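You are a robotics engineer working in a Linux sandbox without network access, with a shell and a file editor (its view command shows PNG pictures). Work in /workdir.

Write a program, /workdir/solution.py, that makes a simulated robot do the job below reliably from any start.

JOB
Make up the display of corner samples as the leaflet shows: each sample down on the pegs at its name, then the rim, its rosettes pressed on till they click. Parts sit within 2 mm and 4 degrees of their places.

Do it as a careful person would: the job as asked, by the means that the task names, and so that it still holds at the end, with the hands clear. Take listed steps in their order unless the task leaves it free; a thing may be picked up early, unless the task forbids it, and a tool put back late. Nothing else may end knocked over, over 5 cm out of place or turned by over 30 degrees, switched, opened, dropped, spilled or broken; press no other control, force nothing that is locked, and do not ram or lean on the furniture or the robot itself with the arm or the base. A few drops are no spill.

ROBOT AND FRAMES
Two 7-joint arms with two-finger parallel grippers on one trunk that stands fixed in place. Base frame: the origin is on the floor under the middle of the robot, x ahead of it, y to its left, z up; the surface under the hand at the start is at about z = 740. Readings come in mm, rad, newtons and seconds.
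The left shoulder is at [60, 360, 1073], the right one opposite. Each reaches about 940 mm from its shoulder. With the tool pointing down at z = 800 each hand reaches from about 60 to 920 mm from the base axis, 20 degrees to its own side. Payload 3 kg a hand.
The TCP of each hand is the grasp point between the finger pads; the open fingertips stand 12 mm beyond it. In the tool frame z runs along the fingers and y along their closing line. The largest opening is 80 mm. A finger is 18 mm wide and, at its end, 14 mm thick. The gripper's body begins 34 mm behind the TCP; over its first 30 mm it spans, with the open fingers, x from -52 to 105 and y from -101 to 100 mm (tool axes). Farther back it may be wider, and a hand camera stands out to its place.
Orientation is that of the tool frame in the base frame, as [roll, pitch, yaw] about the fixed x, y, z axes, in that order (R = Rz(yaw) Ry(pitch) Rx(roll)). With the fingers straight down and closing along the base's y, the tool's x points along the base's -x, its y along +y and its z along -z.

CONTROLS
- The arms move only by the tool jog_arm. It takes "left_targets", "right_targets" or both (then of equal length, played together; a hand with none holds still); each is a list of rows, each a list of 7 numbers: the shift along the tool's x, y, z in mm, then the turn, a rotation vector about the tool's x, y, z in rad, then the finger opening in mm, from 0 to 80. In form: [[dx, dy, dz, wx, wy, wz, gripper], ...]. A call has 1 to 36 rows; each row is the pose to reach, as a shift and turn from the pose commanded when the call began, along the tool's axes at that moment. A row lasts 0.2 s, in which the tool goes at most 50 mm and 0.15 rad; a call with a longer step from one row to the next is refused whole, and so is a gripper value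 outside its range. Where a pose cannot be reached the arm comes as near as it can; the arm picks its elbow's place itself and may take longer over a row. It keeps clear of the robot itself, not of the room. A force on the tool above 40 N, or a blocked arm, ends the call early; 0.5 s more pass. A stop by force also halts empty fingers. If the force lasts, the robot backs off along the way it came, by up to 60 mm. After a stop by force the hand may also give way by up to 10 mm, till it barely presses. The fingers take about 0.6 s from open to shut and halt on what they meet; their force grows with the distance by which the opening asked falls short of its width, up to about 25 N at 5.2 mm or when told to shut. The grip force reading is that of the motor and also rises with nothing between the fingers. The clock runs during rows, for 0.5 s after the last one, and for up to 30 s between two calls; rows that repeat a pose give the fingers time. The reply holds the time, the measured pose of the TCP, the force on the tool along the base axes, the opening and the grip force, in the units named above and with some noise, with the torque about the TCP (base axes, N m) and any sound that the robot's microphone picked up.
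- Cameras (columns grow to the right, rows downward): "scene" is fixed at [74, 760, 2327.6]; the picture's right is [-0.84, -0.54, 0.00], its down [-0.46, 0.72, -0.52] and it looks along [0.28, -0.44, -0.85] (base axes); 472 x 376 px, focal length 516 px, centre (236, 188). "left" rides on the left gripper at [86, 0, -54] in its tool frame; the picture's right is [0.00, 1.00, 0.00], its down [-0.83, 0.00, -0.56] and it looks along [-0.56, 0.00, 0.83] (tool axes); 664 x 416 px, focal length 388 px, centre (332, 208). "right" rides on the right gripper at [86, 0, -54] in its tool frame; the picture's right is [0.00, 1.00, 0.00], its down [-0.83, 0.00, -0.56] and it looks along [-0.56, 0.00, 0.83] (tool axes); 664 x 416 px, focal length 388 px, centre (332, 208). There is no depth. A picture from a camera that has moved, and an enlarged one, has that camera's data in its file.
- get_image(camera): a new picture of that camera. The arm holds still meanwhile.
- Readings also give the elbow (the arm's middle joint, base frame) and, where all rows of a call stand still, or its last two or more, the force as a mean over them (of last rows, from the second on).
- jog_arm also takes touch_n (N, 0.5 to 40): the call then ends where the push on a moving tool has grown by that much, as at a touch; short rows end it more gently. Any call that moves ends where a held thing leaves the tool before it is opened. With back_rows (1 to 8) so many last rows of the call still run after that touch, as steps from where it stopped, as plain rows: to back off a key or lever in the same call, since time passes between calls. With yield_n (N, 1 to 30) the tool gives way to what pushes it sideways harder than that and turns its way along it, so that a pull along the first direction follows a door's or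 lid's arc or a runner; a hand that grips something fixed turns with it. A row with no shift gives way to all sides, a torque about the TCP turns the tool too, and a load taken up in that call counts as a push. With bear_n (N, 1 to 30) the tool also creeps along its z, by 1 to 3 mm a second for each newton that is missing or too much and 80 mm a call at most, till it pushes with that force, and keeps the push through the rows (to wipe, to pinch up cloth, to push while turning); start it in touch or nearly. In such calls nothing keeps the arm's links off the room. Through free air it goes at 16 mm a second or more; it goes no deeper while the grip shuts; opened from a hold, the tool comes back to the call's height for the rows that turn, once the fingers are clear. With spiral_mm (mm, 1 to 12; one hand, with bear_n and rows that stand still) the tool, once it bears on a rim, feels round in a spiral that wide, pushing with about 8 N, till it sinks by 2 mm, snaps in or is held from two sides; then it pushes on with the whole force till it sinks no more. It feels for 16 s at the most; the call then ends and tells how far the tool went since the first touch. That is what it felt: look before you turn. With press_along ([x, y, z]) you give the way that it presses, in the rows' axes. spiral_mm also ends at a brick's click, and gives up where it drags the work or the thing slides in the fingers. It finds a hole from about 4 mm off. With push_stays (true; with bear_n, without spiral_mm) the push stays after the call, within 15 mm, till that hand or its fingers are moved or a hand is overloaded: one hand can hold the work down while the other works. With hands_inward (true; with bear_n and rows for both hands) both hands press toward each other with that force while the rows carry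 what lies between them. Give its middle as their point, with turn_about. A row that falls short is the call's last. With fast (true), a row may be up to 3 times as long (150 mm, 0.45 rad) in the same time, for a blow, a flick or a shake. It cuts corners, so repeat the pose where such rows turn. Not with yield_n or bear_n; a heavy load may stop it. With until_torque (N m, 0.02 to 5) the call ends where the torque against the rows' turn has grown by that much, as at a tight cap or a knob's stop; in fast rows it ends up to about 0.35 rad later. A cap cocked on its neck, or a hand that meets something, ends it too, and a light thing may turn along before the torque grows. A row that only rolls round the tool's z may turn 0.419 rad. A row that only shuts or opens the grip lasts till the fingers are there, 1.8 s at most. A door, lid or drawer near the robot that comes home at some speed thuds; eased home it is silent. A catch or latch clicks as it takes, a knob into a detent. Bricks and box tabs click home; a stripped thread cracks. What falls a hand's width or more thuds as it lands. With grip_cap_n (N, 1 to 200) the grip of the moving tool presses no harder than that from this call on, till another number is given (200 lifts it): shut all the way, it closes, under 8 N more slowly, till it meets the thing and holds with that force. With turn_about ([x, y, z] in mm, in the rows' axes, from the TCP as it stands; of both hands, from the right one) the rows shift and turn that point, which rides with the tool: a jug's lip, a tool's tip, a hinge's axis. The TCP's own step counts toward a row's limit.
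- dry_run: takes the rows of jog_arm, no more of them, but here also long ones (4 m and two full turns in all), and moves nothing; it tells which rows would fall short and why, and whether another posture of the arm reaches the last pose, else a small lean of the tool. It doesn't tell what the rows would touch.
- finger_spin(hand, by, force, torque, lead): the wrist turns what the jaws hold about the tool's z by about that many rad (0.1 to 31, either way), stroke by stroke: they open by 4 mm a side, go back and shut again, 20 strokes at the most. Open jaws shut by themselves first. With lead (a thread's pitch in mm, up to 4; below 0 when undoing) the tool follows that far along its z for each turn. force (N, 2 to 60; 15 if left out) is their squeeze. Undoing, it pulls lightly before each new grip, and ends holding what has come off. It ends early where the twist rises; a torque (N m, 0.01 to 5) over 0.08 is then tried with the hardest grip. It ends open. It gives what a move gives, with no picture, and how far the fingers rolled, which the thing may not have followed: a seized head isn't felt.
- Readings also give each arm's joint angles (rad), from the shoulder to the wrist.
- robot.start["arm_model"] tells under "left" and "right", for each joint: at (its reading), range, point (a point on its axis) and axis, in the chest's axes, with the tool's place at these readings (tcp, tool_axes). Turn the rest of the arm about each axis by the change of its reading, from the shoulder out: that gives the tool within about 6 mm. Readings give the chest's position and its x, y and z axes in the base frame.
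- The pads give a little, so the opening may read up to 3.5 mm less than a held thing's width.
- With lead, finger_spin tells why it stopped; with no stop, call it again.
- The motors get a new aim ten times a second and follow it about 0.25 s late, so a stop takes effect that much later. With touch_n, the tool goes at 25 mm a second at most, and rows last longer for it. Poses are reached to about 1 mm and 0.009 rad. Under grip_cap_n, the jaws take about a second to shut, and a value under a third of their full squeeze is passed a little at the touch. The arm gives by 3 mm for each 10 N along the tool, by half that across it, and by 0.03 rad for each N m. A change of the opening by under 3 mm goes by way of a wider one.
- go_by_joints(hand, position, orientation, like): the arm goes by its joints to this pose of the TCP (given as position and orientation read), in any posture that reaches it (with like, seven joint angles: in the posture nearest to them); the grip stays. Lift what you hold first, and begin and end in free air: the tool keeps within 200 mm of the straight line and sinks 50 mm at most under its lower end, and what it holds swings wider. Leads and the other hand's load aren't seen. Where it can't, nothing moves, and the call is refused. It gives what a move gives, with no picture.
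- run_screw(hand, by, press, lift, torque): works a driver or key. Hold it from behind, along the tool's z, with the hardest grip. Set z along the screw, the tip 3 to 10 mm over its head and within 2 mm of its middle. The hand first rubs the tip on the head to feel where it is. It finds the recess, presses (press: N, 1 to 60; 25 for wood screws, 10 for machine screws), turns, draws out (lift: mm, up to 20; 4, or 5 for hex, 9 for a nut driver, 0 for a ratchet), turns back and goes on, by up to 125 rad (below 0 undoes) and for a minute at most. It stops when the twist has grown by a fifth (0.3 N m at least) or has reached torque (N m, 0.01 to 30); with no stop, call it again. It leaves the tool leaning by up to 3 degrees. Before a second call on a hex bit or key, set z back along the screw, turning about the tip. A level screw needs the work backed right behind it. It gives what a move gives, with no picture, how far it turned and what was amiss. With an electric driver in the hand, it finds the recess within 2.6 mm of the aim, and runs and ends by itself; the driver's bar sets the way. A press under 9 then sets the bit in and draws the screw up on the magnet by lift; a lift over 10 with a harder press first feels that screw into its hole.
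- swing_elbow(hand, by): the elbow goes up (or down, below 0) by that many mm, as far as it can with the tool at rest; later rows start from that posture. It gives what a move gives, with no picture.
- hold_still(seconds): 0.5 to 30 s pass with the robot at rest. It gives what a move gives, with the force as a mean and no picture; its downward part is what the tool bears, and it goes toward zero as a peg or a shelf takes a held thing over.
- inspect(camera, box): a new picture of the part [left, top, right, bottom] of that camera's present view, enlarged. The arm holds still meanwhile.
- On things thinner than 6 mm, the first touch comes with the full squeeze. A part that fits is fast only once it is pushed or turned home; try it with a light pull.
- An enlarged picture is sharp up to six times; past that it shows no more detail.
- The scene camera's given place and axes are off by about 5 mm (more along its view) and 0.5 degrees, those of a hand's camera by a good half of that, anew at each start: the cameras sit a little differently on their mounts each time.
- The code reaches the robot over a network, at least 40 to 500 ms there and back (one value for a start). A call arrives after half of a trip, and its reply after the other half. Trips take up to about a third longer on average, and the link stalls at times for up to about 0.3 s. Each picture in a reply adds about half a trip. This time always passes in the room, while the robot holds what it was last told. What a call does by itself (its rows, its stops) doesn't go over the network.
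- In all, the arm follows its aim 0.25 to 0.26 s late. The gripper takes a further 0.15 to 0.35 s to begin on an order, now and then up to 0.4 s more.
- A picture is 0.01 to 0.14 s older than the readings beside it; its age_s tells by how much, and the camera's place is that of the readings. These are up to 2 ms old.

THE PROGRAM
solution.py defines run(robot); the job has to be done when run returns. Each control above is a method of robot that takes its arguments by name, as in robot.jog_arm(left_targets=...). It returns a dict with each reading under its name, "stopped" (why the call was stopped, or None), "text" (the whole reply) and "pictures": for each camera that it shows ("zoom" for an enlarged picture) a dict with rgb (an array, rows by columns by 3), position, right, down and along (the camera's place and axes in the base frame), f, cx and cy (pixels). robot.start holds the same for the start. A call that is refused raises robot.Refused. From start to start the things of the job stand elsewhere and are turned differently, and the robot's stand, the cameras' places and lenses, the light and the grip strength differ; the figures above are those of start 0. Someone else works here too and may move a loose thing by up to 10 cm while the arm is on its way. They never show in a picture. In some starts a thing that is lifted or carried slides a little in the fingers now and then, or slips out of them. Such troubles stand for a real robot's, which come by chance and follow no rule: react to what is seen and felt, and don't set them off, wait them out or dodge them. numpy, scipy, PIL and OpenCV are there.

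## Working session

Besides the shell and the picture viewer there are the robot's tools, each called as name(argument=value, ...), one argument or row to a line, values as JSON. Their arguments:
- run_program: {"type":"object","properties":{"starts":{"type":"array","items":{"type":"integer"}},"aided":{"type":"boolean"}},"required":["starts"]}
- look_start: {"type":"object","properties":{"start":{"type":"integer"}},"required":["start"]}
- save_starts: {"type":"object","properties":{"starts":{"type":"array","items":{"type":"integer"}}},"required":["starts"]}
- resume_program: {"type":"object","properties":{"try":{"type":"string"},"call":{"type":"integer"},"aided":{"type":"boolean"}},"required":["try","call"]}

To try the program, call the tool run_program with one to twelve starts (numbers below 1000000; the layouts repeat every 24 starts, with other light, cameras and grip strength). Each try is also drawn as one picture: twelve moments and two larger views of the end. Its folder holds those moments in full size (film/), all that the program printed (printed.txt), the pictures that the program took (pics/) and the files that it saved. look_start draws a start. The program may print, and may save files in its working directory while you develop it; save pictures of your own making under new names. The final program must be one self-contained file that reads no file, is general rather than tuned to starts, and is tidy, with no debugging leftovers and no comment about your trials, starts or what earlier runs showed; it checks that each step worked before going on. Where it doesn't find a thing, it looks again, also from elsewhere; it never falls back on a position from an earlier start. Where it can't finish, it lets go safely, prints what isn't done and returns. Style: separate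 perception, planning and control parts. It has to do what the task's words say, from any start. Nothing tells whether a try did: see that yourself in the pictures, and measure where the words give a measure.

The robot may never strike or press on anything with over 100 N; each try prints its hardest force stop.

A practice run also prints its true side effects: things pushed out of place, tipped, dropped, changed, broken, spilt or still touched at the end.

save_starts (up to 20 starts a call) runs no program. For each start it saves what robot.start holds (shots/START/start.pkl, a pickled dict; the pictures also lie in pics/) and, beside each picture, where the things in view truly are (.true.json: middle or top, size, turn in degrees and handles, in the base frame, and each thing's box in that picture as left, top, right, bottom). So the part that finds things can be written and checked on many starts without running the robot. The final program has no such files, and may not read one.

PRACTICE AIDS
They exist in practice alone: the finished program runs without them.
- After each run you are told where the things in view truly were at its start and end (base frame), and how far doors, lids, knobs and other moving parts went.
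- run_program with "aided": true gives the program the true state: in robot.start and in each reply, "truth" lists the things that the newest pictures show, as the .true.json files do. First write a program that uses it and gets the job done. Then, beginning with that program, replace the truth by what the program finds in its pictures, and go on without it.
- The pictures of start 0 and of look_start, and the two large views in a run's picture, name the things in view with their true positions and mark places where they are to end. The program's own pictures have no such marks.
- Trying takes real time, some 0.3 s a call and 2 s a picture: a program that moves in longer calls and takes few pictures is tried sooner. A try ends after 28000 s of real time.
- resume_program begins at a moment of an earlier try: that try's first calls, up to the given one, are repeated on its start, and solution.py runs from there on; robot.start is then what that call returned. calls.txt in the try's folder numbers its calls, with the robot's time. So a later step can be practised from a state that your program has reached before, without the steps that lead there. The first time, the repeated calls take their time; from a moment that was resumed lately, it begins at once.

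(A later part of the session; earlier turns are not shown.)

run_program(
  starts=[55,34,36,37,38,39,43,45,47],
)

```text
start 55: the program ran to its end; ended at 1355 s after 725 calls; force stops 0; side effects: none; picture: runs/041_start55/film.png
truly, at the start (base frame, mm): gold corner sample middle [579.0, 126.0, 761.0], turned 137.0 degrees; black corner sample middle [681.0, -462.0, 760.0], turned 139.0 degrees; red corner sample middle [716.0, 131.0, 761.0], turned 137.0 degrees; white corner sample middle [771.0, -456.0, 761.0], turned 139.0 degrees; green corner sample middle [544.0, -471.0, 760.0], turned 139.0 degrees; brown corner sample middle [670.0, 129.0, 761.0], turned 137.0 degrees; blue corner sample middle [635.0, -465.0, 761.0], turned 139.0 degrees; silver corner sample middle [534.0, 124.0, 761.0], turned 137.0 degrees; orange corner sample middle [590.0, -468.0, 760.0], turned 139.0 degrees; purple corner sample middle [761.0, 132.0, 761.0], turned 137.0 degrees; beige corner sample middle [726.0, -459.0, 760.0], turned 139.0 degrees; pink corner sample middle [625.0, 128.0, 761.0], turned 137.0 degrees; short rim rail middle [677.0, 340.0, 747.0], turned 173.0 degrees; long rim rail middle [688.0, -557.0, 758.0], turned 4.0 degrees; short rim rail middle [666.0, 272.0, 758.0], turned 2.0 degrees; long rim rail middle [593.0, -646.0, 755.0], turned 17.0 degrees
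truly, at the end (base frame, mm): gold corner sample middle [719.0, -78.0, 764.0], turned -135.0 degrees; black corner sample middle [719.0, -123.0, 763.0], turned -135.0 degrees; red corner sample middle [719.0, -169.0, 764.0], turned -135.0 degrees; white corner sample middle [720.0, -214.0, 764.0], turned -135.0 degrees; green corner sample middle [720.0, -260.0, 763.0], turned -135.0 degrees; brown corner sample middle [720.0, -305.0, 764.0], turned -135.0 degrees; blue corner sample middle [588.0, -78.0, 764.0], turned -135.0 degrees; silver corner sample middle [588.0, -123.0, 764.0], turned -135.0 degrees; orange corner sample middle [589.0, -169.0, 763.0], turned -135.0 degrees; purple corner sample middle [588.0, -214.0, 764.0], turned -135.0 degrees; beige corner sample middle [589.0, -260.0, 763.0], turned -135.0 degrees; pink corner sample middle [588.0, -305.0, 764.0], turned -135.0 degrees; short rim rail middle [654.0, 5.0, 761.0], turned -180.0 degrees; long rim rail middle [795.0, -166.0, 761.0], turned 90.0 degrees; short rim rail middle [654.0, -338.0, 761.0], turned -180.0 degrees; long rim rail middle [513.0, -167.0, 761.0], turned 90.0 degrees
Setback: the gold sample slipped out of the fingers.
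Setback: a rosette slipped out of the fingers.
The display is made up.

start 34: the program ran to its end; ended at 1533 s after 777 calls; force stops 0; side effects: none; picture: runs/041_start34/film.png
truly, at the start (base frame, mm): gold corner sample middle [568.0, 171.0, 761.0], turned 131.0 degrees; black corner sample middle [678.0, -406.0, 760.0], turned 134.0 degrees; red corner sample middle [705.0, 162.0, 761.0], turned 131.0 degrees; white corner sample middle [769.0, -408.0, 761.0], turned 134.0 degrees; green corner sample middle [542.0, -404.0, 760.0], turned 134.0 degrees; brown corner sample middle [659.0, 165.0, 761.0], turned 131.0 degrees; blue corner sample middle [633.0, -405.0, 761.0], turned 134.0 degrees; silver corner sample middle [523.0, 175.0, 761.0], turned 131.0 degrees; orange corner sample middle [587.0, -405.0, 760.0], turned 134.0 degrees; purple corner sample middle [750.0, 159.0, 761.0], turned 131.0 degrees; beige corner sample middle [724.0, -407.0, 760.0], turned 134.0 degrees; pink corner sample middle [614.0, 168.0, 761.0], turned 131.0 degrees; short rim rail middle [684.0, 392.0, 747.0], turned 175.0 degrees; long rim rail middle [661.0, -502.0, 758.0], turned -179.0 degrees; short rim rail middle [670.0, 308.0, 758.0], turned -4.0 degrees; long rim rail middle [591.0, -585.0, 754.0], turned 169.0 degrees
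truly, at the end (base frame, mm): gold corner sample middle [721.0, -26.0, 764.0], turned -135.0 degrees; black corner sample middle [721.0, -72.0, 763.0], turned -135.0 degrees; red corner sample middle [721.0, -117.0, 764.0], turned -134.0 degrees; white corner sample middle [720.0, -163.0, 764.0], turned -135.0 degrees; green corner sample middle [720.0, -208.0, 763.0], turned -135.0 degrees; brown corner sample middle [721.0, -254.0, 764.0], turned -135.0 degrees; blue corner sample middle [590.0, -26.0, 764.0], turned -135.0 degrees; silver corner sample middle [590.0, -72.0, 764.0], turned -135.0 degrees; orange corner sample middle [590.0, -118.0, 763.0], turned -135.0 degrees; purple corner sample middle [590.0, -163.0, 764.0], turned -135.0 degrees; beige corner sample middle [590.0, -208.0, 763.0], turned -135.0 degrees; pink corner sample middle [590.0, -254.0, 764.0], turned -135.0 degrees; short rim rail middle [655.0, -286.0, 761.0], turned 0.0 degrees; long rim rail middle [514.0, -115.0, 761.0], turned -90.0 degrees; short rim rail middle [655.0, 56.0, 761.0], turned 0.0 degrees; long rim rail middle [796.0, -115.0, 761.0], turned -90.0 degrees
Setback: the green sample slipped out of the fingers.
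Setback: a short rail slipped out of the fingers.
Setback: a short rail is not where it was.
The display is made up.

start 36: the program ran to its end; ended at 1450 s after 674 calls; force stops 0; side effects: none; picture: runs/041_start36/film.png
truly, at the start (base frame, mm): gold corner sample middle [565.0, 191.0, 761.0], turned 133.0 degrees; black corner sample middle [679.0, -396.0, 760.0], turned 135.0 degrees; red corner sample middle [702.0, 187.0, 761.0], turned 133.0 degrees; white corner sample middle [770.0, -396.0, 761.0], turned 135.0 degrees; green corner sample middle [543.0, -396.0, 760.0], turned 135.0 degrees; brown corner sample middle [656.0, 188.0, 761.0], turned 133.0 degrees; blue corner sample middle [634.0, -396.0, 761.0], turned 135.0 degrees; silver corner sample middle [520.0, 192.0, 761.0], turned 133.0 degrees; orange corner sample middle [588.0, -396.0, 760.0], turned 135.0 degrees; purple corner sample middle [747.0, 185.0, 761.0], turned 133.0 degrees; beige corner sample middle [725.0, -396.0, 760.0], turned 135.0 degrees; pink corner sample middle [611.0, 189.0, 761.0], turned 133.0 degrees; short rim rail middle [660.0, 283.0, 758.0], turned -2.0 degrees; long rim rail middle [680.0, -491.0, 758.0], turned 0.0 degrees; short rim rail middle [670.0, 369.0, 755.0], turned 12.0 degrees; long rim rail middle [680.0, -539.0, 758.0], turned 0.0 degrees
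truly, at the end (base frame, mm): gold corner sample middle [718.0, -31.0, 764.0], turned -136.0 degrees; black corner sample middle [717.0, -77.0, 763.0], turned -136.0 degrees; red corner sample middle [717.0, -122.0, 764.0], turned -136.0 degrees; white corner sample middle [716.0, -168.0, 764.0], turned -136.0 degrees; green corner sample middle [716.0, -213.0, 763.0], turned -136.0 degrees; brown corner sample middle [716.0, -258.0, 764.0], turned -136.0 degrees; blue corner sample middle [587.0, -30.0, 764.0], turned -136.0 degrees; silver corner sample middle [587.0, -75.0, 764.0], turned -136.0 degrees; orange corner sample middle [586.0, -121.0, 763.0], turned -136.0 degrees; purple corner sample middle [586.0, -166.0, 764.0], turned -136.0 degrees; beige corner sample middle [584.0, -212.0, 763.0], turned -135.0 degrees; pink corner sample middle [584.0, -257.0, 764.0], turned -136.0 degrees; short rim rail middle [649.0, -290.0, 761.0], turned 179.0 degrees; long rim rail middle [792.0, -121.0, 761.0], turned 89.0 degrees; short rim rail middle [653.0, 52.0, 761.0], turned -1.0 degrees; long rim rail middle [510.0, -118.0, 761.0], turned 89.0 degrees
Setback: the pink sample is not where it was.
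The display is made up.

start 37: the program ran to its end; ended at 1194 s after 617 calls; force stops 1, the hardest at 40 N; side effects: none; picture: runs/041_start37/film.png
truly, at the start (base frame, mm): gold corner sample middle [573.0, 264.0, 761.0], turned 135.0 degrees; black corner sample middle [679.0, -296.0, 760.0], turned 135.0 degrees; red corner sample middle [709.0, 264.0, 761.0], turned 135.0 degrees; white corner sample middle [770.0, -296.0, 761.0], turned 135.0 degrees; green corner sample middle [542.0, -296.0, 760.0], turned 135.0 degrees; brown corner sample middle [664.0, 264.0, 761.0], turned 135.0 degrees; blue corner sample middle [633.0, -296.0, 761.0], turned 135.0 degrees; silver corner sample middle [527.0, 264.0, 761.0], turned 135.0 degrees; orange corner sample middle [588.0, -296.0, 760.0], turned 135.0 degrees; purple corner sample middle [755.0, 264.0, 761.0], turned 135.0 degrees; beige corner sample middle [724.0, -296.0, 760.0], turned 135.0 degrees; pink corner sample middle [618.0, 264.0, 761.0], turned 135.0 degrees; short rim rail middle [665.0, 359.0, 758.0], turned 0.0 degrees; long rim rail middle [680.0, -391.0, 758.0], turned 0.0 degrees; short rim rail middle [683.0, 478.0, 747.0], turned 12.0 degrees; long rim rail middle [682.0, -533.0, 747.0], turned -6.0 degrees
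truly, at the end (base frame, mm): gold corner sample middle [721.0, 74.0, 764.0], turned -134.0 degrees; black corner sample middle [721.0, 28.0, 763.0], turned -135.0 degrees; red corner sample middle [721.0, -18.0, 764.0], turned -135.0 degrees; white corner sample middle [721.0, -63.0, 764.0], turned -135.0 degrees; green corner sample middle [721.0, -108.0, 763.0], turned -135.0 degrees; brown corner sample middle [722.0, -154.0, 764.0], turned -135.0 degrees; blue corner sample middle [590.0, 73.0, 764.0], turned -135.0 degrees; silver corner sample middle [590.0, 27.0, 764.0], turned -135.0 degrees; orange corner sample middle [591.0, -18.0, 763.0], turned -135.0 degrees; purple corner sample middle [590.0, -64.0, 764.0], turned -135.0 degrees; beige corner sample middle [591.0, -108.0, 763.0], turned -135.0 degrees; pink corner sample middle [591.0, -154.0, 764.0], turned -135.0 degrees; short rim rail middle [655.0, 156.0, 761.0], turned 0.0 degrees; long rim rail middle [515.0, -15.0, 761.0], turned 90.0 degrees; short rim rail middle [656.0, -187.0, 761.0], turned -180.0 degrees; long rim rail middle [797.0, -15.0, 761.0], turned -90.0 degrees
Setback: the pink sample is not where it was.
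The display is made up.

start 38: the program ran to its end; ended at 1421 s after 702 calls; force stops 0; side effects: none; picture: runs/041_start38/film.png
truly, at the start (base frame, mm): gold corner sample middle [577.0, 211.0, 761.0], turned 141.0 degrees; black corner sample middle [681.0, -358.0, 760.0], turned 138.0 degrees; red corner sample middle [713.0, 226.0, 761.0], turned 141.0 degrees; white corner sample middle [772.0, -352.0, 761.0], turned 138.0 degrees; green corner sample middle [545.0, -366.0, 760.0], turned 138.0 degrees; brown corner sample middle [667.0, 221.0, 761.0], turned 141.0 degrees; blue corner sample middle [635.0, -360.0, 761.0], turned 138.0 degrees; silver corner sample middle [532.0, 206.0, 761.0], turned 141.0 degrees; orange corner sample middle [590.0, -363.0, 760.0], turned 138.0 degrees; purple corner sample middle [758.0, 231.0, 761.0], turned 141.0 degrees; beige corner sample middle [726.0, -355.0, 760.0], turned 138.0 degrees; pink corner sample middle [622.0, 216.0, 761.0], turned 141.0 degrees; short rim rail middle [658.0, 315.0, 758.0], turned 6.0 degrees; long rim rail middle [688.0, -453.0, 758.0], turned 3.0 degrees; short rim rail middle [678.0, 438.0, 753.0], turned 159.0 degrees; long rim rail middle [690.0, -501.0, 758.0], turned 3.0 degrees
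truly, at the end (base frame, mm): gold corner sample middle [720.0, 23.0, 764.0], turned -135.0 degrees; black corner sample middle [721.0, -22.0, 763.0], turned -135.0 degrees; red corner sample middle [721.0, -68.0, 764.0], turned -135.0 degrees; white corner sample middle [721.0, -113.0, 764.0], turned -135.0 degrees; green corner sample middle [720.0, -158.0, 763.0], turned -135.0 degrees; brown corner sample middle [720.0, -204.0, 764.0], turned -135.0 degrees; blue corner sample middle [589.0, 23.0, 764.0], turned -135.0 degrees; silver corner sample middle [589.0, -23.0, 764.0], turned -135.0 degrees; orange corner sample middle [590.0, -68.0, 763.0], turned -135.0 degrees; purple corner sample middle [590.0, -113.0, 764.0], turned -135.0 degrees; beige corner sample middle [590.0, -159.0, 763.0], turned -135.0 degrees; pink corner sample middle [590.0, -204.0, 764.0], turned -135.0 degrees; short rim rail middle [655.0, -237.0, 761.0], turned -180.0 degrees; long rim rail middle [796.0, -65.0, 761.0], turned 90.0 degrees; short rim rail middle [655.0, 106.0, 761.0], turned -180.0 degrees; long rim rail middle [514.0, -66.0, 761.0], turned 90.0 degrees
Setback: a long rail slipped out of the fingers.
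The display is made up.

start 39: the program ran to its end; ended at 1319 s after 703 calls; force stops 0; side effects: none; picture: runs/041_start39/film.png
truly, at the start (base frame, mm): gold corner sample middle [570.0, 222.0, 761.0], turned 134.0 degrees; black corner sample middle [679.0, -346.0, 760.0], turned 135.0 degrees; red corner sample middle [707.0, 219.0, 761.0], turned 134.0 degrees; white corner sample middle [770.0, -346.0, 761.0], turned 135.0 degrees; green corner sample middle [542.0, -346.0, 760.0], turned 135.0 degrees; brown corner sample middle [661.0, 220.0, 761.0], turned 134.0 degrees; blue corner sample middle [633.0, -346.0, 761.0], turned 135.0 degrees; silver corner sample middle [525.0, 223.0, 761.0], turned 134.0 degrees; orange corner sample middle [588.0, -346.0, 760.0], turned 135.0 degrees; purple corner sample middle [752.0, 218.0, 761.0], turned 134.0 degrees; beige corner sample middle [724.0, -346.0, 760.0], turned 135.0 degrees; pink corner sample middle [616.0, 221.0, 761.0], turned 134.0 degrees; short rim rail middle [664.0, 315.0, 758.0], turned -1.0 degrees; long rim rail middle [680.0, -441.0, 758.0], turned 0.0 degrees; short rim rail middle [700.0, 428.0, 754.0], turned -32.0 degrees; long rim rail middle [680.0, -489.0, 758.0], turned 0.0 degrees
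truly, at the end (base frame, mm): gold corner sample middle [716.0, 21.0, 764.0], turned -135.0 degrees; black corner sample middle [716.0, -25.0, 763.0], turned -135.0 degrees; red corner sample middle [716.0, -69.0, 764.0], turned -135.0 degrees; white corner sample middle [716.0, -115.0, 764.0], turned -135.0 degrees; green corner sample middle [717.0, -161.0, 763.0], turned -135.0 degrees; brown corner sample middle [717.0, -206.0, 764.0], turned -135.0 degrees; blue corner sample middle [585.0, 21.0, 764.0], turned -135.0 degrees; silver corner sample middle [585.0, -25.0, 764.0], turned -135.0 degrees; orange corner sample middle [586.0, -70.0, 763.0], turned -135.0 degrees; purple corner sample middle [585.0, -116.0, 764.0], turned -135.0 degrees; beige corner sample middle [586.0, -161.0, 763.0], turned -135.0 degrees; pink corner sample middle [586.0, -207.0, 764.0], turned -135.0 degrees; short rim rail middle [652.0, -239.0, 761.0], turned -180.0 degrees; long rim rail middle [510.0, -68.0, 761.0], turned 90.0 degrees; short rim rail middle [650.0, 103.0, 761.0], turned 0.0 degrees; long rim rail middle [792.0, -67.0, 761.0], turned 90.0 degrees
Setback: the black sample is not where it was.
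The display is made up.

start 43: the program ran to its end; ended at 1143 s after 674 calls; force stops 0; side effects: none; picture: runs/041_start43/film.png
truly, at the start (base frame, mm): gold corner sample middle [573.0, 314.0, 761.0], turned 135.0 degrees; black corner sample middle [691.0, -263.0, 760.0], turned 135.0 degrees; red corner sample middle [709.0, 314.0, 761.0], turned 135.0 degrees; white corner sample middle [782.0, -263.0, 761.0], turned 135.0 degrees; green corner sample middle [453.0, -248.0, 751.0], turned 127.0 degrees; brown corner sample middle [664.0, 314.0, 761.0], turned 135.0 degrees; blue corner sample middle [645.0, -263.0, 761.0], turned 135.0 degrees; silver corner sample middle [527.0, 314.0, 761.0], turned 135.0 degrees; orange corner sample middle [600.0, -263.0, 760.0], turned 135.0 degrees; purple corner sample middle [755.0, 314.0, 761.0], turned 135.0 degrees; beige corner sample middle [736.0, -263.0, 760.0], turned 135.0 degrees; pink corner sample middle [618.0, 314.0, 761.0], turned 135.0 degrees; short rim rail middle [665.0, 409.0, 758.0], turned 0.0 degrees; long rim rail middle [692.0, -358.0, 758.0], turned 0.0 degrees; short rim rail middle [616.0, 533.0, 747.0], turned -170.0 degrees; long rim rail middle [761.0, -461.0, 754.0], turned -21.0 degrees
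truly, at the end (base frame, mm): gold corner sample middle [712.0, 123.0, 764.0], turned -134.0 degrees; black corner sample middle [712.0, 78.0, 763.0], turned -134.0 degrees; red corner sample middle [713.0, 32.0, 764.0], turned -134.0 degrees; white corner sample middle [713.0, -14.0, 764.0], turned -134.0 degrees; green corner sample middle [714.0, -59.0, 763.0], turned -134.0 degrees; brown corner sample middle [715.0, -104.0, 764.0], turned -134.0 degrees; blue corner sample middle [581.0, 121.0, 764.0], turned -134.0 degrees; silver corner sample middle [581.0, 76.0, 764.0], turned -135.0 degrees; orange corner sample middle [582.0, 30.0, 763.0], turned -134.0 degrees; purple corner sample middle [583.0, -15.0, 764.0], turned -134.0 degrees; beige corner sample middle [583.0, -61.0, 763.0], turned -134.0 degrees; pink corner sample middle [584.0, -106.0, 764.0], turned -134.0 degrees; short rim rail middle [645.0, 205.0, 761.0], turned 1.0 degrees; long rim rail middle [506.0, 31.0, 761.0], turned 91.0 degrees; short rim rail middle [649.0, -138.0, 761.0], turned -179.0 degrees; long rim rail middle [788.0, 35.0, 761.0], turned 91.0 degrees
The display is made up.

start 45: the program ran to its end; ended at 1288 s after 695 calls; force stops 0; side effects: none; picture: runs/041_start45/film.png
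truly, at the start (base frame, mm): gold corner sample middle [617.0, 266.0, 761.0], turned 136.0 degrees; black corner sample middle [729.0, -296.0, 760.0], turned 135.0 degrees; red corner sample middle [753.0, 268.0, 761.0], turned 136.0 degrees; white corner sample middle [820.0, -296.0, 761.0], turned 135.0 degrees; green corner sample middle [593.0, -296.0, 760.0], turned 135.0 degrees; brown corner sample middle [708.0, 267.0, 761.0], turned 136.0 degrees; blue corner sample middle [684.0, -296.0, 761.0], turned 135.0 degrees; silver corner sample middle [571.0, 265.0, 761.0], turned 136.0 degrees; orange corner sample middle [638.0, -296.0, 760.0], turned 135.0 degrees; purple corner sample middle [799.0, 268.0, 761.0], turned 136.0 degrees; beige corner sample middle [775.0, -296.0, 760.0], turned 135.0 degrees; pink corner sample middle [662.0, 266.0, 761.0], turned 136.0 degrees; short rim rail middle [707.0, 362.0, 758.0], turned 1.0 degrees; long rim rail middle [730.0, -391.0, 758.0], turned 0.0 degrees; short rim rail middle [657.0, 439.0, 755.0], turned -7.0 degrees; long rim rail middle [696.0, -507.0, 753.0], turned 161.0 degrees
truly, at the end (base frame, mm): gold corner sample middle [766.0, 72.0, 764.0], turned -135.0 degrees; black corner sample middle [765.0, 27.0, 763.0], turned -135.0 degrees; red corner sample middle [765.0, -18.0, 764.0], turned -135.0 degrees; white corner sample middle [764.0, -64.0, 764.0], turned -135.0 degrees; green corner sample middle [764.0, -109.0, 763.0], turned -135.0 degrees; brown corner sample middle [763.0, -155.0, 764.0], turned -135.0 degrees; blue corner sample middle [635.0, 73.0, 764.0], turned -135.0 degrees; silver corner sample middle [634.0, 28.0, 764.0], turned -135.0 degrees; orange corner sample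 middle [634.0, -18.0, 763.0], turned -135.0 degrees; purple corner sample middle [633.0, -63.0, 764.0], turned -136.0 degrees; beige corner sample middle [633.0, -109.0, 763.0], turned -135.0 degrees; pink corner sample middle [633.0, -154.0, 764.0], turned -135.0 degrees; short rim rail middle [698.0, -187.0, 761.0], turned 0.0 degrees; long rim rail middle [559.0, -15.0, 761.0], turned 90.0 degrees; short rim rail middle [701.0, 155.0, 761.0], turned 0.0 degrees; long rim rail middle [841.0, -17.0, 761.0], turned -90.0 degrees
The display is made up.

start 47: the program ran to its end; ended at 1320 s after 730 calls; force stops 0; side effects: none; picture: runs/041_start47/film.png
truly, at the start (base frame, mm): gold corner sample middle [573.0, 323.0, 761.0], turned 132.0 degrees; black corner sample middle [679.0, -246.0, 760.0], turned 135.0 degrees; red corner sample middle [709.0, 314.0, 761.0], turned 132.0 degrees; white corner sample middle [770.0, -246.0, 761.0], turned 135.0 degrees; green corner sample middle [542.0, -246.0, 760.0], turned 135.0 degrees; brown corner sample middle [664.0, 317.0, 761.0], turned 132.0 degrees; blue corner sample middle [633.0, -246.0, 761.0], turned 135.0 degrees; silver corner sample middle [527.0, 325.0, 761.0], turned 132.0 degrees; orange corner sample middle [588.0, -246.0, 760.0], turned 135.0 degrees; purple corner sample middle [754.0, 312.0, 761.0], turned 132.0 degrees; beige corner sample middle [724.0, -246.0, 760.0], turned 135.0 degrees; pink corner sample middle [618.0, 320.0, 761.0], turned 132.0 degrees; short rim rail middle [670.0, 412.0, 758.0], turned -3.0 degrees; long rim rail middle [614.0, -457.0, 747.0], turned -175.0 degrees; short rim rail middle [635.0, 550.0, 747.0], turned 20.0 degrees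; long rim rail middle [695.0, -389.0, 758.0], turned 4.0 degrees
truly, at the end (base frame, mm): gold corner sample middle [706.0, 123.0, 764.0], turned -135.0 degrees; black corner sample middle [707.0, 78.0, 763.0], turned -134.0 degrees; red corner sample middle [707.0, 33.0, 764.0], turned -134.0 degrees; white corner sample middle [708.0, -13.0, 764.0], turned -134.0 degrees; green corner sample middle [708.0, -58.0, 763.0], turned -134.0 degrees; brown corner sample middle [709.0, -104.0, 764.0], turned -134.0 degrees; blue corner sample middle [575.0, 122.0, 764.0], turned -134.0 degrees; purple corner sample middle [577.0, -15.0, 764.0], turned -134.0 degrees; beige corner sample middle [577.0, -60.0, 763.0], turned -135.0 degrees; pink corner sample middle [578.0, -106.0, 764.0], turned -134.0 degrees; short rim rail middle [643.0, -138.0, 761.0], turned 1.0 degrees; long rim rail middle [501.0, 32.0, 761.0], turned -89.0 degrees; short rim rail middle [640.0, 205.0, 761.0], turned 1.0 degrees; long rim rail middle [783.0, 36.0, 761.0], turned 91.0 degrees; brass rosette middle [499.0, 203.0, 775.0], turned 87.0 degrees; brass rosette middle [503.0, -139.0, 775.0], turned -78.0 degrees
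Setback: a long rail is not where it was.
Setback: a long rail slipped out of the fingers.
The display is made up.
```

View /workdir/runs/041_start47/film.png

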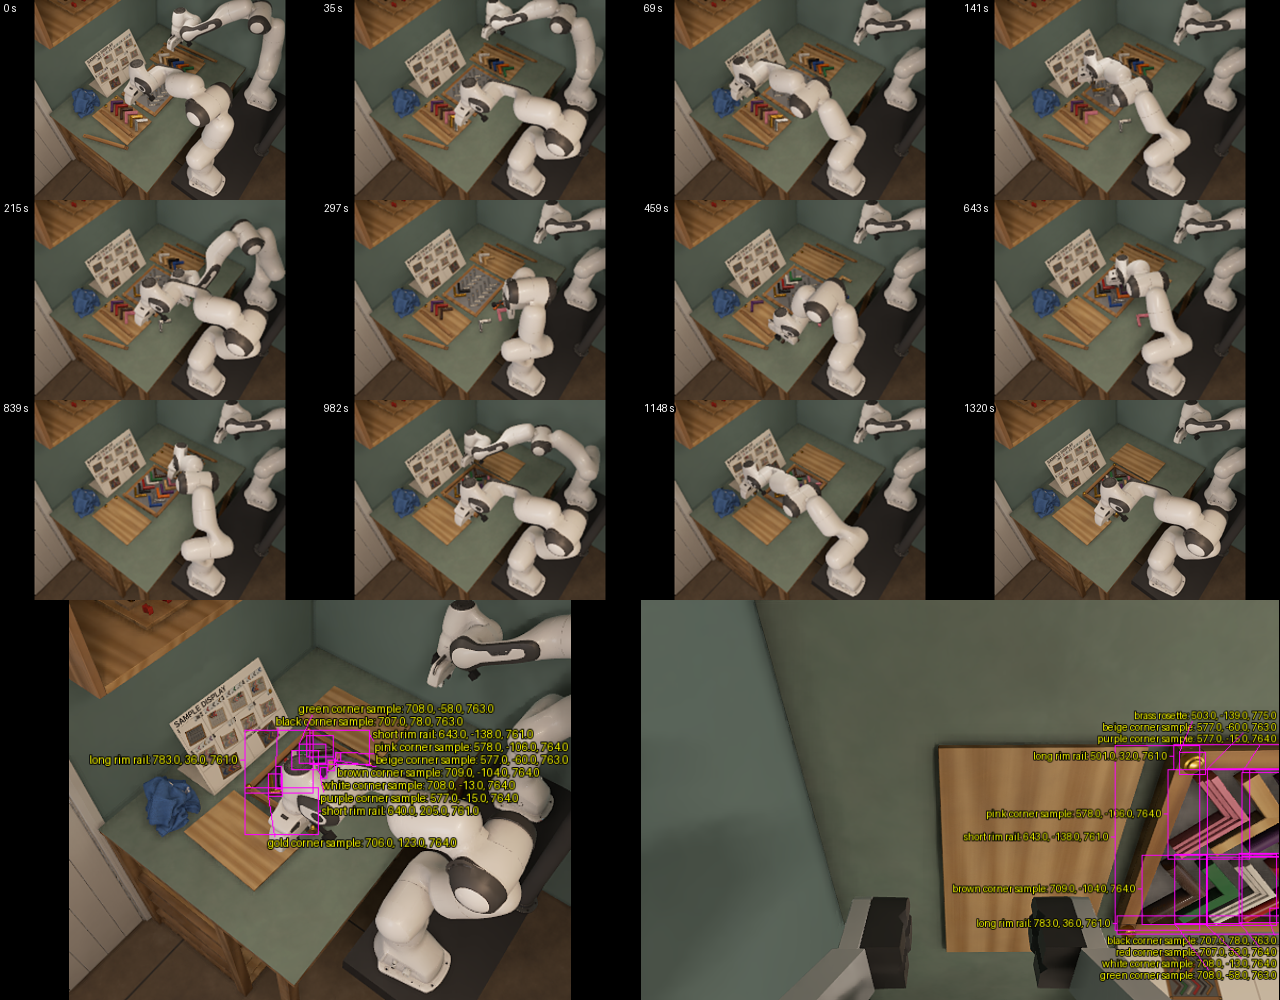

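```bash
cd /workdir && ls runs/041_start47 runs/041_start47/film && ls runs/041_start47/pics | tail -12
```

```text
runs/041_start47:
calls.txt
film
film.png
log.pkl
moves.txt
pics
printed.txt
solution.py
states.pkl
trace.txt

runs/041_start47/film:
00_0s.png
01_35s.png
02_69s.png
03_141s.png
04_215s.png
05_297s.png
06_459s.png
07_643s.png
08_839s.png
09_982s.png
10_1148s.png
11_1320s.png
775_right.json
775_right.png
777_right.json
777_right.png
780_left.json
780_left.png
782_left.json
782_left.png
784_left.json
784_left.png
786_left.json
786_left.png
```

```bash
cd /workdir && cat src/10_kit.py src/20_fit.py
```

```text
# ======================================================================================
# The kit: what the leaflet asks for, and the shapes of the parts
# ======================================================================================

# Names on the board from left to right, far row first. The leaflet's steps 2 to 5 fill it in
# this order, three samples a step.
ROWS = (("gold", "black", "red", "white", "green", "walnut"),
        ("blue", "silver", "orange", "plum", "pine", "pink"))

LEG, LEG_WIDTH, LEG_BEVEL = 85.0, 18.0, 0.2
# Cross sections of the mouldings as (distance from the outer edge, height).
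PROFILES = {
    "flat": [(0, 16.4), (1.1, 17.6), (16.9, 17.6), (18, 16.4)],
    "step": [(0, 19.1), (0.9, 20), (7.2, 20), (8.1, 17.2), (12.6, 17.2), (13.5, 13.9), (18, 13.7)],
    "cove": [(0, 19.2), (1.1, 20.3), (3.8, 20.3), (5.4, 17.6), (9.9, 14.9), (14.3, 13.8),
             (16.1, 15), (18, 13.5)],
    "round": [(0, 13.3), (1.4, 16.6), (4.5, 18.9), (9, 20), (13.5, 18.9), (16.6, 16.6), (18, 13.3)],
}
SAMPLE_PROFILE = {"gold": "cove", "silver": "cove", "white": "step", "blue": "step", "pink": "step",
                  "red": "round", "walnut": "round", "plum": "round",
                  "black": "flat", "green": "flat", "orange": "flat", "pine": "flat"}

# Their colours against the board's felt: brightness, red against green, blue against green.
COLOURS = {"gold": (-0.25, 0.26, -0.9), "black": (-0.88, 0.05, -0.04), "red": (-0.4, 0.95, -0.08),
           "white": (0.35, 0.02, -0.04), "green": (-0.43, -0.48, -0.4), "walnut": (-0.47, 0.22, -0.13),
           "blue": (-0.35, -0.27, 0.48), "silver": (0.17, -0.01, -0.01), "orange": (-0.25, 0.56, -0.76),
           "plum": (-0.29, 0.41, 0.47), "pine": (0.12, 0.17, -0.36), "pink": (0.25, 0.36, 0.1),
           "short": (-0.2, 0.26, -0.39), "long": (-0.2, 0.26, -0.39), "rosette": (-0.6, 0.18, -0.75)}
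KIT = [*ROWS[0], *ROWS[1], *["short"] * 2, *["long"] * 2, *["rosette"] * 4]

RAIL_WIDTH, RAIL_HEIGHT, RAIL_BEVEL = 22.0, 14.0, 0.17
RAIL_LENGTH = {"short": 304.0, "long": 364.0}
RAIL_HOLE = 3.7
ROSETTE_PROFILE = [(10.5, 0), (10.5, 9.3), (8, 9.7), (6.9, 12.6), (3.5, 14.1)]   # (radius, height)
ROSETTE_BEVEL = 0.15

# The board's frame is in the middle of its top, x toward the far row, y toward the tips.
BOARD_THICKNESS = 14.5
ROW_X, FIRST_TIP_Y, SLOT_PITCH = 65.46, 148.8, 45.456
PEG_AT, PEG_HEIGHT = 60.0, 7.0
POST_X, POST_Y, POST_HEIGHT = 141.0, 171.0, 21.0
TRAY_HEIGHT = 11.0
LEAFLET_WIDTH, LEAFLET_HEIGHT, LEAFLET_LEAN = 420.0, 297.0, 30 * DEG


class Shape:
    """A body in its own frame: points on its edges, convex hulls that hide, boxes that collide."""

    def __init__(self, spacing, boxes=(), middle=(0, 0, 0)):
        self.spacing = spacing
        self.boxes = np.array(boxes, float).reshape(-1, 6)
        self.middle = np.array(middle, float)
        self.hulls = []
        self.skin = np.zeros((0, 3))        # points on top, where its colour is read
        self.edge_rows = []

    def add_edge(self, a, b, normal_1, normal_2, printed=False):
        a, b = np.asarray(a, float), np.asarray(b, float)
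        length = np.linalg.norm(b - a)
        count = max(1, round(length / self.spacing))
        sharp = printed or np.dot(normal_1, normal_2) < np.cos(40 * DEG)
        for k in range(count):
            self.edge_rows.append([*(a + (b - a) * (k + 0.5) / count), *((b - a) / length),
                                   *normal_1, *normal_2, length / count, sharp])

    def add_print(self, corners, closed=True, normal=UP):
        """Lines drawn on a face."""
        ends = list(corners[1:]) + ([corners[0]] if closed else [])
        for a, b in zip(corners, ends):
            self.add_edge(a, b, normal, normal, printed=True)

    def add_loft(self, rings):
        """The solid through these rings, which run anticlockwise seen from the last one."""
        rings = np.asarray(rings, float)
        after = np.roll(rings, -1, axis=1)
        sides = unit(np.cross(after[1:] - rings[:-1], rings[1:] - after[:-1]))
        caps = unit(np.cross(rings, after).sum(1))
        faces = np.concatenate([np.broadcast_to(-caps[0], sides[:1].shape), sides,
                                np.broadcast_to(caps[-1], sides[:1].shape)])
        for i, ring in enumerate(rings):
            for j, point in enumerate(ring):
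                self.add_edge(point, after[i, j], faces[i, j], faces[i + 1, j])
                if i + 1 < len(rings):
                    self.add_edge(point, rings[i + 1, j], sides[i, j], sides[i, j - 1])

    def done(self):
        table = np.array(self.edge_rows)
        self.points, self.tangents = table[:, 0:3], table[:, 3:6]
        self.normals = table[:, 6:12].reshape(-1, 2, 3)
        self.lengths, self.sharp = table[:, 12], table[:, 13] > 0
        self.weights = self.lengths.copy()
        return self


def circle(x, y, z, radius, count=24):
    angles = np.arange(count) * 2 * np.pi / count
    return np.c_[x + radius * np.cos(angles), y + radius * np.sin(angles), np.full(count, z)]


def sample_shape(top):
    """Origin under the outer corner; the legs run along x and y."""
    height = max(z for _, z in top)
    shape = Shape(3.0, [box((0, LEG), (0, LEG_WIDTH), (0, height)),
                        box((0, LEG_WIDTH), (0, LEG), (0, height))], (28, 28, 9))
    top = [(np.interp(w, (0, LEG_WIDTH), (LEG_BEVEL, LEG_WIDTH - LEG_BEVEL)), z) for w, z in top]
    section = [(LEG_BEVEL, 0), (LEG_WIDTH - LEG_BEVEL, 0)] + top[::-1]
    shape.add_loft([[(w, LEG, z) for w, z in section], [(w, w, z) for w, z in section],
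                    [(LEG, w, z) for w, z in section]])
    for (w0, z0), (w1, z1) in zip(top, top[1:]):
        slab = np.array([(along, w, z) for w, high in ((w0 - 0.3, z0), (w1 + 0.3, z1))
                         for z in (0, high) for along in (w, LEG)])
        slab[:, :2] = np.clip(slab[:, :2], LEG_BEVEL, [LEG, LEG_WIDTH - LEG_BEVEL])
        shape.hulls += [hull_planes(slab), hull_planes(slab[:, [1, 0, 2]])]
    skin = np.array([(along, w, np.interp(w, *zip(*top)))
                     for along in np.arange(16, 81, 4) for w in (3.5, 6, 9, 12, 14.5)])
    shape.skin = np.vstack([skin, skin[:, [1, 0, 2]]])
    return shape.done()


def rail_shape(kind):
    """Origin under the middle, x along the rail. Short rails have the lower half of each lap."""
    end, half = RAIL_LENGTH[kind] / 2 - RAIL_BEVEL, RAIL_WIDTH / 2 - RAIL_BEVEL
    neck, lap = end - RAIL_WIDTH - RAIL_BEVEL, RAIL_HEIGHT / 2
    cuts = np.linspace(-end, end, 7)
    shape = Shape(4.0, [box(x, (-half, half), (0, RAIL_HEIGHT)) for x in zip(cuts, cuts[1:])],
                  (0, 0, lap))
    side = [(-end, 0), (end, 0), (end, lap), (neck, lap), (neck, RAIL_HEIGHT),
            (-neck, RAIL_HEIGHT), (-neck, lap), (-end, lap)]
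    tongue = (0, lap)
    if kind == "long":
        side = [(x, RAIL_HEIGHT - z) for x, z in side[::-1]]
        tongue = (lap, RAIL_HEIGHT)
    shape.add_loft([[(x, y, z) for x, z in side] for y in (half, -half)])
    for sign in (-1, 1):
        shape.add_print(circle(sign * (end - half), 0, tongue[1], RAIL_HOLE, 12))
        if kind == "long":
            shape.add_print([(sign * neck, y, RAIL_HEIGHT) for y in (-half, half)], closed=False)
    shape.hulls = [hull_planes(box_corners(box(x, (-half, half), z)))
                   for x, z in (((-neck, neck), (0, RAIL_HEIGHT)), ((-end, end), tongue))]
    shape.skin = np.array([(x, y, RAIL_HEIGHT) for x in np.arange(5 - neck, neck, 10)
                           for y in (-6, 0, 6)])
    shape.done()
    shape.weights[abs(shape.points[:, 0]) > neck - 1] *= 3      # only its ends tell a rail from a plank
    return shape


def rosette_shape():
    """Origin under the middle."""
    radius, height = ROSETTE_PROFILE[0][0], ROSETTE_PROFILE[-1][1]
    shape = Shape(2.5, [box((-radius, radius), (-radius, radius), (0, height))], (0, 0, 6))
    shape.add_loft([circle(0, 0, z, r - ROSETTE_BEVEL) for r, z in ROSETTE_PROFILE])
    shape.add_print(circle(0, 0, 0, RAIL_HOLE, 12), normal=-UP)
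    shape.hulls = [hull_planes(np.vstack([circle(0, 0, z, r, 12) for r, z in rings]))
                   for rings in (ROSETTE_PROFILE[:2], ROSETTE_PROFILE[2:])]
    shape.skin = np.vstack([circle(0, 0, height, 2, 4), circle(0, 0, height - 0.7, 5, 10),
                            circle(0, 0, 9.6, 9, 12)])
    shape.done()
    shape.weights[np.linalg.norm(shape.points, axis=1) < 5] *= 4      # only its hole tells it upside down
    return shape


def slot_pose(row, column):
    """Where a sample belongs, in the board's frame."""
    return flat_pose(ROW_X * (1 - 2 * row), FIRST_TIP_Y - column * SLOT_PITCH, 0, 225 * DEG)


SLOTS = {name: slot_pose(i, j) for i, row in enumerate(ROWS) for j, name in enumerate(row)}
POSTS = [(x, y) for x in (POST_X, -POST_X) for y in (POST_Y, -POST_Y)]


def board_shape():
    """Its edges are the printed outlines, less the stretches that labels and pegs cover."""
    pins = [(x, y, POST_HEIGHT) for x, y in POSTS]
    pins += [apply(slot, peg) for slot in SLOTS.values()
             for peg in ((PEG_AT, 9, PEG_HEIGHT), (9, PEG_AT, PEG_HEIGHT))]
    slab = box((-POST_X - 11, POST_X + 11), (-POST_Y - 11, POST_Y + 11), (-BOARD_THICKNESS, 0))
    shape = Shape(4.0, [slab] + [box((x - 3, x + 3), (y - 3, y + 3), (0, z)) for x, y, z in pins])
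    w = LEG_WIDTH
    lines = [((0, 2), (0, 83)), ((w, 22), (w, 52)), ((w, 70), (w, 83)), ((2, LEG), (16, LEG)),
             ((2, 0), (9, 0)), ((68, 0), (83, 0)), ((70, w), (83, w)), ((LEG, 2), (LEG, 16))]
    for slot in SLOTS.values():
        for line in lines:
            shape.add_print(apply(slot, np.c_[np.array(line), [0, 0]]), closed=False)
    return shape.done()


def slab_shape():
    """The upper edges of the board and of its felt, and its posts and pegs."""
    shape = Shape(3.0)
    for inset, z in ((0.4, -0.5), (RAIL_WIDTH, 0)):
        corners = (BOARD.boxes[0, 3:5] - inset) * [(1, 1), (-1, 1), (-1, -1), (1, -1)]
        shape.add_print(np.c_[corners, np.full(4, z)])
    for x, y, _, radius, _, half in BOARD.boxes[1:]:
        shape.add_loft([circle(x, y, 2 * half - drop, radius - inset, 12)
                        for drop, inset in ((2 * half, 0), (2, 0), (0, 1.3))])
    return shape.done()


def assembly(members):
    """One shape made of several, each given with its pose."""
    shape = Shape(0)
    for member, where in members:
        rows = np.array(member.edge_rows)
        turned = (rows[:, 3:12].reshape(-1, 3, 3) @ where[:3, :3].T).reshape(-1, 9)
        shape.edge_rows += np.c_[apply(where, rows[:, :3]), turned, rows[:, 12:]].tolist()
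        shape.hulls += [moved_planes(where, planes) for planes in member.hulls]
    return shape.done()


def leaflet_shape():
    """Its lower edges. The origin is where its plane meets the table, x away from the reader."""
    shape = Shape(8.0)
    slope = np.array([np.sin(LEAFLET_LEAN), 0, np.cos(LEAFLET_LEAN)])
    shape.add_print([rise * slope + (0, side * LEAFLET_WIDTH / 2, 0)
                     for side, rise in ((1, 120), (1, 4.5), (-1, 4.5), (-1, 120))], closed=False)
    return shape.done()


SAMPLE_SHAPES = {name: sample_shape(top) for name, top in PROFILES.items()}
SHAPES = {**{name: SAMPLE_SHAPES[profile] for name, profile in SAMPLE_PROFILE.items()},
          "short": rail_shape("short"), "long": rail_shape("long"), "rosette": rosette_shape()}
BOARD, LEAFLET = board_shape(), leaflet_shape()
SLAB = slab_shape()


def kind_of(name):
    return "sample" if name in SLOTS else name


def holes_of(name):
    """Where such a part takes its pegs or posts."""
    if name in RAIL_LENGTH:
        return [(sign * (RAIL_LENGTH[name] - RAIL_WIDTH) / 2, 0, 0) for sign in (1, -1)]
    return [(0, 0, 0)] if name == "rosette" else [(PEG_AT, 9, 0), (9, PEG_AT, 0)]


def press_points(name):
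    """Where to press such a part down."""
    if name in RAIL_LENGTH:
        return [(sign * (RAIL_LENGTH[name] / 2 - 42), 0, RAIL_HEIGHT) for sign in (1, -1)]
    top = 2 * SHAPES[name].boxes[0, 5]
    return [(0, 0, top)] if name == "rosette" else [(45, 9, top), (9, 45, top)]


def seats_of(name):
    """The poses in the board's frame at which such a part may end."""
    if name in SLOTS:
        return [SLOTS[name]]
    if name == "short":
        return [flat_pose(0, y, 0, 0) for y in (POST_Y, -POST_Y)]
    if name == "long":
        return [flat_pose(x, 0, 0, np.pi / 2) for x in (POST_X, -POST_X)]
    return [flat_pose(x, y, RAIL_HEIGHT, 0) for x, y in POSTS]


@cache
def likenesses(name):
    """The turns about its own z that leave such a part as it was."""
    count = {"sample": 1, "short": 2, "long": 2, "rosette": 36}[kind_of(name)]
    return np.array([flat_pose(0, 0, 0, 2 * np.pi * k / count) for k in range(count)])


def finger_boxes(gap):
    """Pads first, then the two shanks, in the tool's frame."""
    g = gap / 2
    return np.array([box((-9, 9), (s * g, s * (g + 14.5)), (-7.5, 11.5)) for s in (1, -1)]
                    + [box((-10.5, 10.5), (s * (g + 5), s * (g + 27)), (-35, -7.5)) for s in (1, -1)])


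# ======================================================================================
# Perception: pictures and the fit of a shape's edges to them
# ======================================================================================

# Log colour to (brightness, red against green, blue against green).
OPPONENT = np.array([[1 / 3, 1 / 3, 1 / 3], [1, -1, 0], [0, -1, 1]], np.float32)


def warmth(values):
    return values[..., 1] - values[..., 2]


def stated_camera(picture):
    """The camera's pose as the picture gives it: x right, y down, z along the view."""
    u, _, v = np.linalg.svd(np.stack([picture[k] for k in ("right", "down", "along")], 1))
    m = np.eye(4)
    m[:3, :3], m[:3, 3] = u @ v, picture["position"]
    return m


@dataclass
class Camera:
    """What is known of one hand's camera."""
    mount: np.ndarray                                                # stated pose on the tool
    shift: np.ndarray = field(default_factory=lambda: np.zeros(3))   # error of its stated place
    error: np.ndarray = field(default_factory=lambda: np.eye(4))     # true pose in the stated one
    white: np.ndarray = field(default_factory=lambda: np.full(3, 120.0))   # how it shows the felt


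class View:
    """One picture from a hand's camera."""

    def __init__(self, picture, camera, gap):
        self.rgb = np.asarray(picture["rgb"], np.float32)
        self.camera, self.gap = camera, gap
        self.stated = stated_camera(picture)
        self.f = picture["f"]
        self.centre = np.array([picture["cx"], picture["cy"]], float)
        self.size = np.array(self.rgb.shape[1::-1], float)
        self.blurred = {}
        self.update()

    def update(self):
        """Takes over the camera's present calibration."""
        stated = pose(-self.camera.shift) @ self.stated
        self.pose = stated @ self.camera.error
        self.tool = stated @ inverse(self.camera.mount)
        self.eye = self.pose[:3, 3]
        self.fingers = [moved_planes(self.tool, hull_planes(box_corners(b, 1)))
                        for b in finger_boxes(self.gap)]

    def project(self, points):
        local = (points - self.eye) @ self.pose[:3, :3]
        return self.centre + self.f * local[..., :2] / np.maximum(local[..., 2:], 1.0)

    def in_frame(self, pixels, margin=2):
        return ((pixels > margin) & (pixels < self.size - margin)).all(-1)

    def rays(self, pixels):
        local = np.concatenate([(pixels - self.centre) / self.f, np.ones_like(pixels[..., :1])], -1)
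        return local @ self.pose[:3, :3].T

    def on_level(self, pixels, z):
        rays = self.rays(np.asarray(pixels, float))
        return self.eye + rays * ((z - self.eye[2]) / np.minimum(rays[..., 2:], -1e-3))

    def hidden(self, points, hulls=()):
        """Which points lie behind the fingers or these hulls."""
        hidden = np.zeros(len(points), bool)
        for planes in [*self.fingers, *hulls]:
            near = points @ planes[:, :3].T + planes[:, 3] + 0.15
            far = planes[:, :3] @ self.eye + planes[:, 3] + 0.15
            with np.errstate(divide="ignore", invalid="ignore"):
                cut = near / (near - far)
            enter = np.where(near > 0, np.where(far > 0, np.inf, cut), 0).max(1)
            leave = np.where((near <= 0) & (far > 0), cut, 1).min(1)
            hidden |= enter < leave
        return hidden

    def sees(self, points, hulls=()):
        seen = self.in_frame(self.project(points))
        seen[seen] = ~self.hidden(points[seen], hulls)
        return seen

    def features(self, blur):
        """Brightness and two colour differences on a log scale, zero on the board's felt."""
        key = (round(blur, 1), tuple(self.camera.white))
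        if key not in self.blurred:
            rgb = cv2.GaussianBlur(self.rgb, (0, 0), key[0]) * (120 / self.camera.white).astype("f")
            self.blurred[key] = np.log((rgb + 12) / 132) @ OPPONENT.T
        return self.blurred[key]

    def read(self, pixels, blur=0.7):
        """The features at these pixels."""
        grid = (pixels.reshape(len(pixels), -1, 2) - 0.5).astype(np.float32)
        values = cv2.remap(self.features(blur), grid, None, cv2.INTER_LINEAR,
                           borderMode=cv2.BORDER_REPLICATE)
        return values.reshape(*pixels.shape[:-1], 3)


def world_hulls(shape, where):
    return [moved_planes(where, planes) for planes in shape.hulls]


class EdgeScan:
    """A shape's visible edges in one view, and the picture's edges found across each of them."""

    STEPS = 20

    def __init__(self, view, shape, where, hulls, reach):
        """reach: how far to search to either side, in mm at the shape."""
        points = apply(where, shape.points)
        normals = shape.normals @ where[:3, :3].T
        facing = np.einsum("nij,nj->ni", normals, unit(view.eye - points))
        outline = facing.prod(1) < 0
        keep = outline | (shape.sharp & (facing > 0).all(1))
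        lifted = points + 0.1 * normals.sum(1)
        keep[keep] = view.sees(lifted[keep], [*hulls, *world_hulls(shape, where)])
        self.view, self.count = view, keep.sum()
        self.local, self.points, self.outline = shape.points[keep], points[keep], outline[keep]
        if not self.count:
            return
        self.pixels = view.project(self.points)
        along = view.project(self.points + 0.5 * shape.tangents[keep] @ where[:3, :3].T) - self.pixels
        self.scale = view.f / ((self.points - view.eye) @ view.pose[:3, 2])
        foreshortening = np.minimum(2 * np.linalg.norm(along, axis=1) / self.scale, 1)
        self.weight = shape.weights[keep] * foreshortening * np.where(self.outline, 1, 0.5)
        along = unit(along)
        self.across = along[:, ::-1] * [-1, 1]
        self.step = max(0.5, reach * np.median(self.scale) / self.STEPS)
        self.offsets = np.arange(-self.STEPS, self.STEPS + 1) * self.step
        spread = np.clip(0.3 * shape.lengths[keep] * foreshortening * self.scale, 0.3, 5)
        self.find_peaks(along * spread[:, None])

    def find_peaks(self, aside):
        span = np.arange(-self.STEPS - 3, self.STEPS + 4) * self.step
        line = self.pixels[:, None] + self.across[:, None] * span[None, :, None]
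        blur = max(0.7, round(self.step * 1.6) / 2)
        values = sum(self.view.read(line + k * aside[:, None], blur) for k in (-1, 0, 1)) / 3
        change = np.linalg.norm((values[:, 4:] - values[:, :-4]) * [1, 1.3, 1.3], axis=2)
        before, middle, after = change[:, :-2], change[:, 1:-1], change[:, 2:]
        peak = (middle > before) & (middle >= after) & self.view.in_frame(line[:, 3:-3], 1)
        bend = np.minimum(before - 2 * middle + after, -1e-6)
        self.places = self.offsets + self.step * np.clip(0.5 * (before - after) / bend, -0.5, 0.5)
        self.strength = peak * middle ** 2 / (middle ** 2 + 0.07 ** 2)
        self.contrast = middle

    def shift_rate(self):
        """Pixels across each edge for each mm that its point moves along the base's axes."""
        axes = self.view.pose[:3, :3]
        slope = ((self.pixels - self.view.centre) / self.view.f * self.across).sum(1)
        return self.scale[:, None] * (self.across @ axes[:, :2].T - slope[:, None] * axes[:, 2])

    def jacobian(self, frame):
        """The same for a shift and a turn in that frame."""
        rate = self.shift_rate() @ frame[:3, :3]
        return np.c_[rate, np.cross(apply(inverse(frame), self.points), rate)]

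    def match(self, shifts, width):
        """For each edge, moved by shifts, the best peak near it: its place and its worth."""
        worth = self.strength * np.exp(-0.5 * ((self.places - shifts[:, None]) / width) ** 2)
        best = (worth * self.contrast ** 0.3).argmax(1)
        rows = np.arange(self.count)
        return self.places[rows, best], worth[rows, best]

    def worth_table(self, width):
        kernel = np.exp(-0.5 * ((self.offsets[:, None] - self.offsets) / width) ** 2).astype("f")
        return (self.strength[:, :, None].astype("f") * kernel).max(1)


@dataclass
class Fit:
    pose: np.ndarray
    quality: float = 0.0      # share of the visible edges that the pictures confirm
    seen: float = 0.0         # length of the visible edges


def scan_views(shape, where, views, hulls, reach):
    scans = [EdgeScan(view, shape, where, hulls, reach) for view in views]
    return [scan for scan in scans if scan.count >= 4]


def search_step(scans, frame, spread, rng):
    """The best of many trial moves, drawn ever closer round the best so far."""
    tables = [(s.jacobian(frame) / s.step, s.worth_table(1.6 * s.step), s.weight) for s in scans]
    best, width = np.zeros((1, 6)), spread
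    for count in (1500, 500, 300):
        trials = best[rng.integers(len(best), size=count)] + rng.uniform(-1, 1, (count, 6)) * width
        trials = np.vstack([best, trials])
        score = 0
        for rate, table, weight in tables:
            index = np.rint(trials @ rate.T + EdgeScan.STEPS).astype(int)
            inside = (index >= 0) & (index < table.shape[1])
            score = score + (table[np.arange(len(table)), index * inside] * inside) @ weight
        score = score * (1 - 0.01 * ((trials / spread) ** 2).sum(1))
        best, width = trials[np.argsort(-score)[:8]], width / 3
    return best[0]


def solve_step(scans, frame, drift, prior, width):
    """Reweighted least squares on the nearest peaks. width: their tolerance in mm."""
    rates = [s.jacobian(frame) for s in scans]
    move = np.zeros(6)
    for _ in range(6):
        normal, right = np.diag(prior ** -2.0), -drift * prior ** -2.0
        for scan, rate in zip(scans, rates):
            tolerance = max(0.8, width * np.median(scan.scale))
            places, worth = scan.match(rate @ move, tolerance)
            weight = worth * scan.weight / 10 / (0.3 ** 2 + (0.15 * scan.scale) ** 2)
            normal += rate.T @ (rate * weight[:, None])
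            right += rate.T @ (places * weight)
        move = np.linalg.solve(normal, right)
    return move


def edge_quality(scans):
    """The share of the edges that the pictures confirm, and their length."""
    total = sum(s.weight.sum() for s in scans)
    confirmed = sum(s.match(np.zeros(s.count), max(0.8, 0.4 * np.median(s.scale)))[1] @ s.weight
                    for s in scans)
    return confirmed / max(total, 1e-6), total


def fit_shape(shape, guess, views, spread, hulls=(), frame=None):
    """The pose near the guess at which the shape's edges lie on those of the pictures.

    spread: how far off the guess may be, as three shifts and three turns in frame
    (by default the base's axes at the shape's middle).
    """
    spread = np.maximum(np.asarray(spread, float), 1e-4)
    if frame is None:
        frame = pose(apply(guess, shape.middle))
    lever = np.abs(apply(inverse(frame) @ guess, shape.points)).max(0)
    sweep = spread[3:] * np.hypot(lever[[1, 0, 0]], lever[[2, 2, 1]])
    reach = max(spread[:3].max(), sweep.max())
    rng = np.random.default_rng(0)
    drift, where = np.zeros(6), guess
    stages = [(1.0, None)] * int(reach > 1) + [(2.5 / reach, None)] * int(reach > 6)
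    for share, width in stages + [(0, 0.7), (0, 0.4), (0, 0.3)]:
        scans = scan_views(shape, where, views, hulls, max(2.0, 1.5 * reach * share))
        if not scans:
            return Fit(guess)
        if width is None:
            drift = drift + search_step(scans, frame, spread * share, rng)
        else:
            drift = drift + solve_step(scans, frame, drift, spread / 2, width)
        where = frame @ pose(drift[:3], drift[3:]) @ inverse(frame) @ guess
    return Fit(where, *edge_quality(scan_views(shape, where, views, hulls, 2.0)))


def skin_colour(shape, where, views, hulls=()):
    """The median features of a shape's top, or None if it is out of sight."""
    points = apply(where, shape.skin + 0.3 * UP)
    values = [view.read(view.project(points[seen])[:, None])[:, 0] for view in views
              for seen in [view.sees(points, hulls)] if seen.sum() > 5]
    return np.median(np.vstack(values), axis=0) if values else None
```

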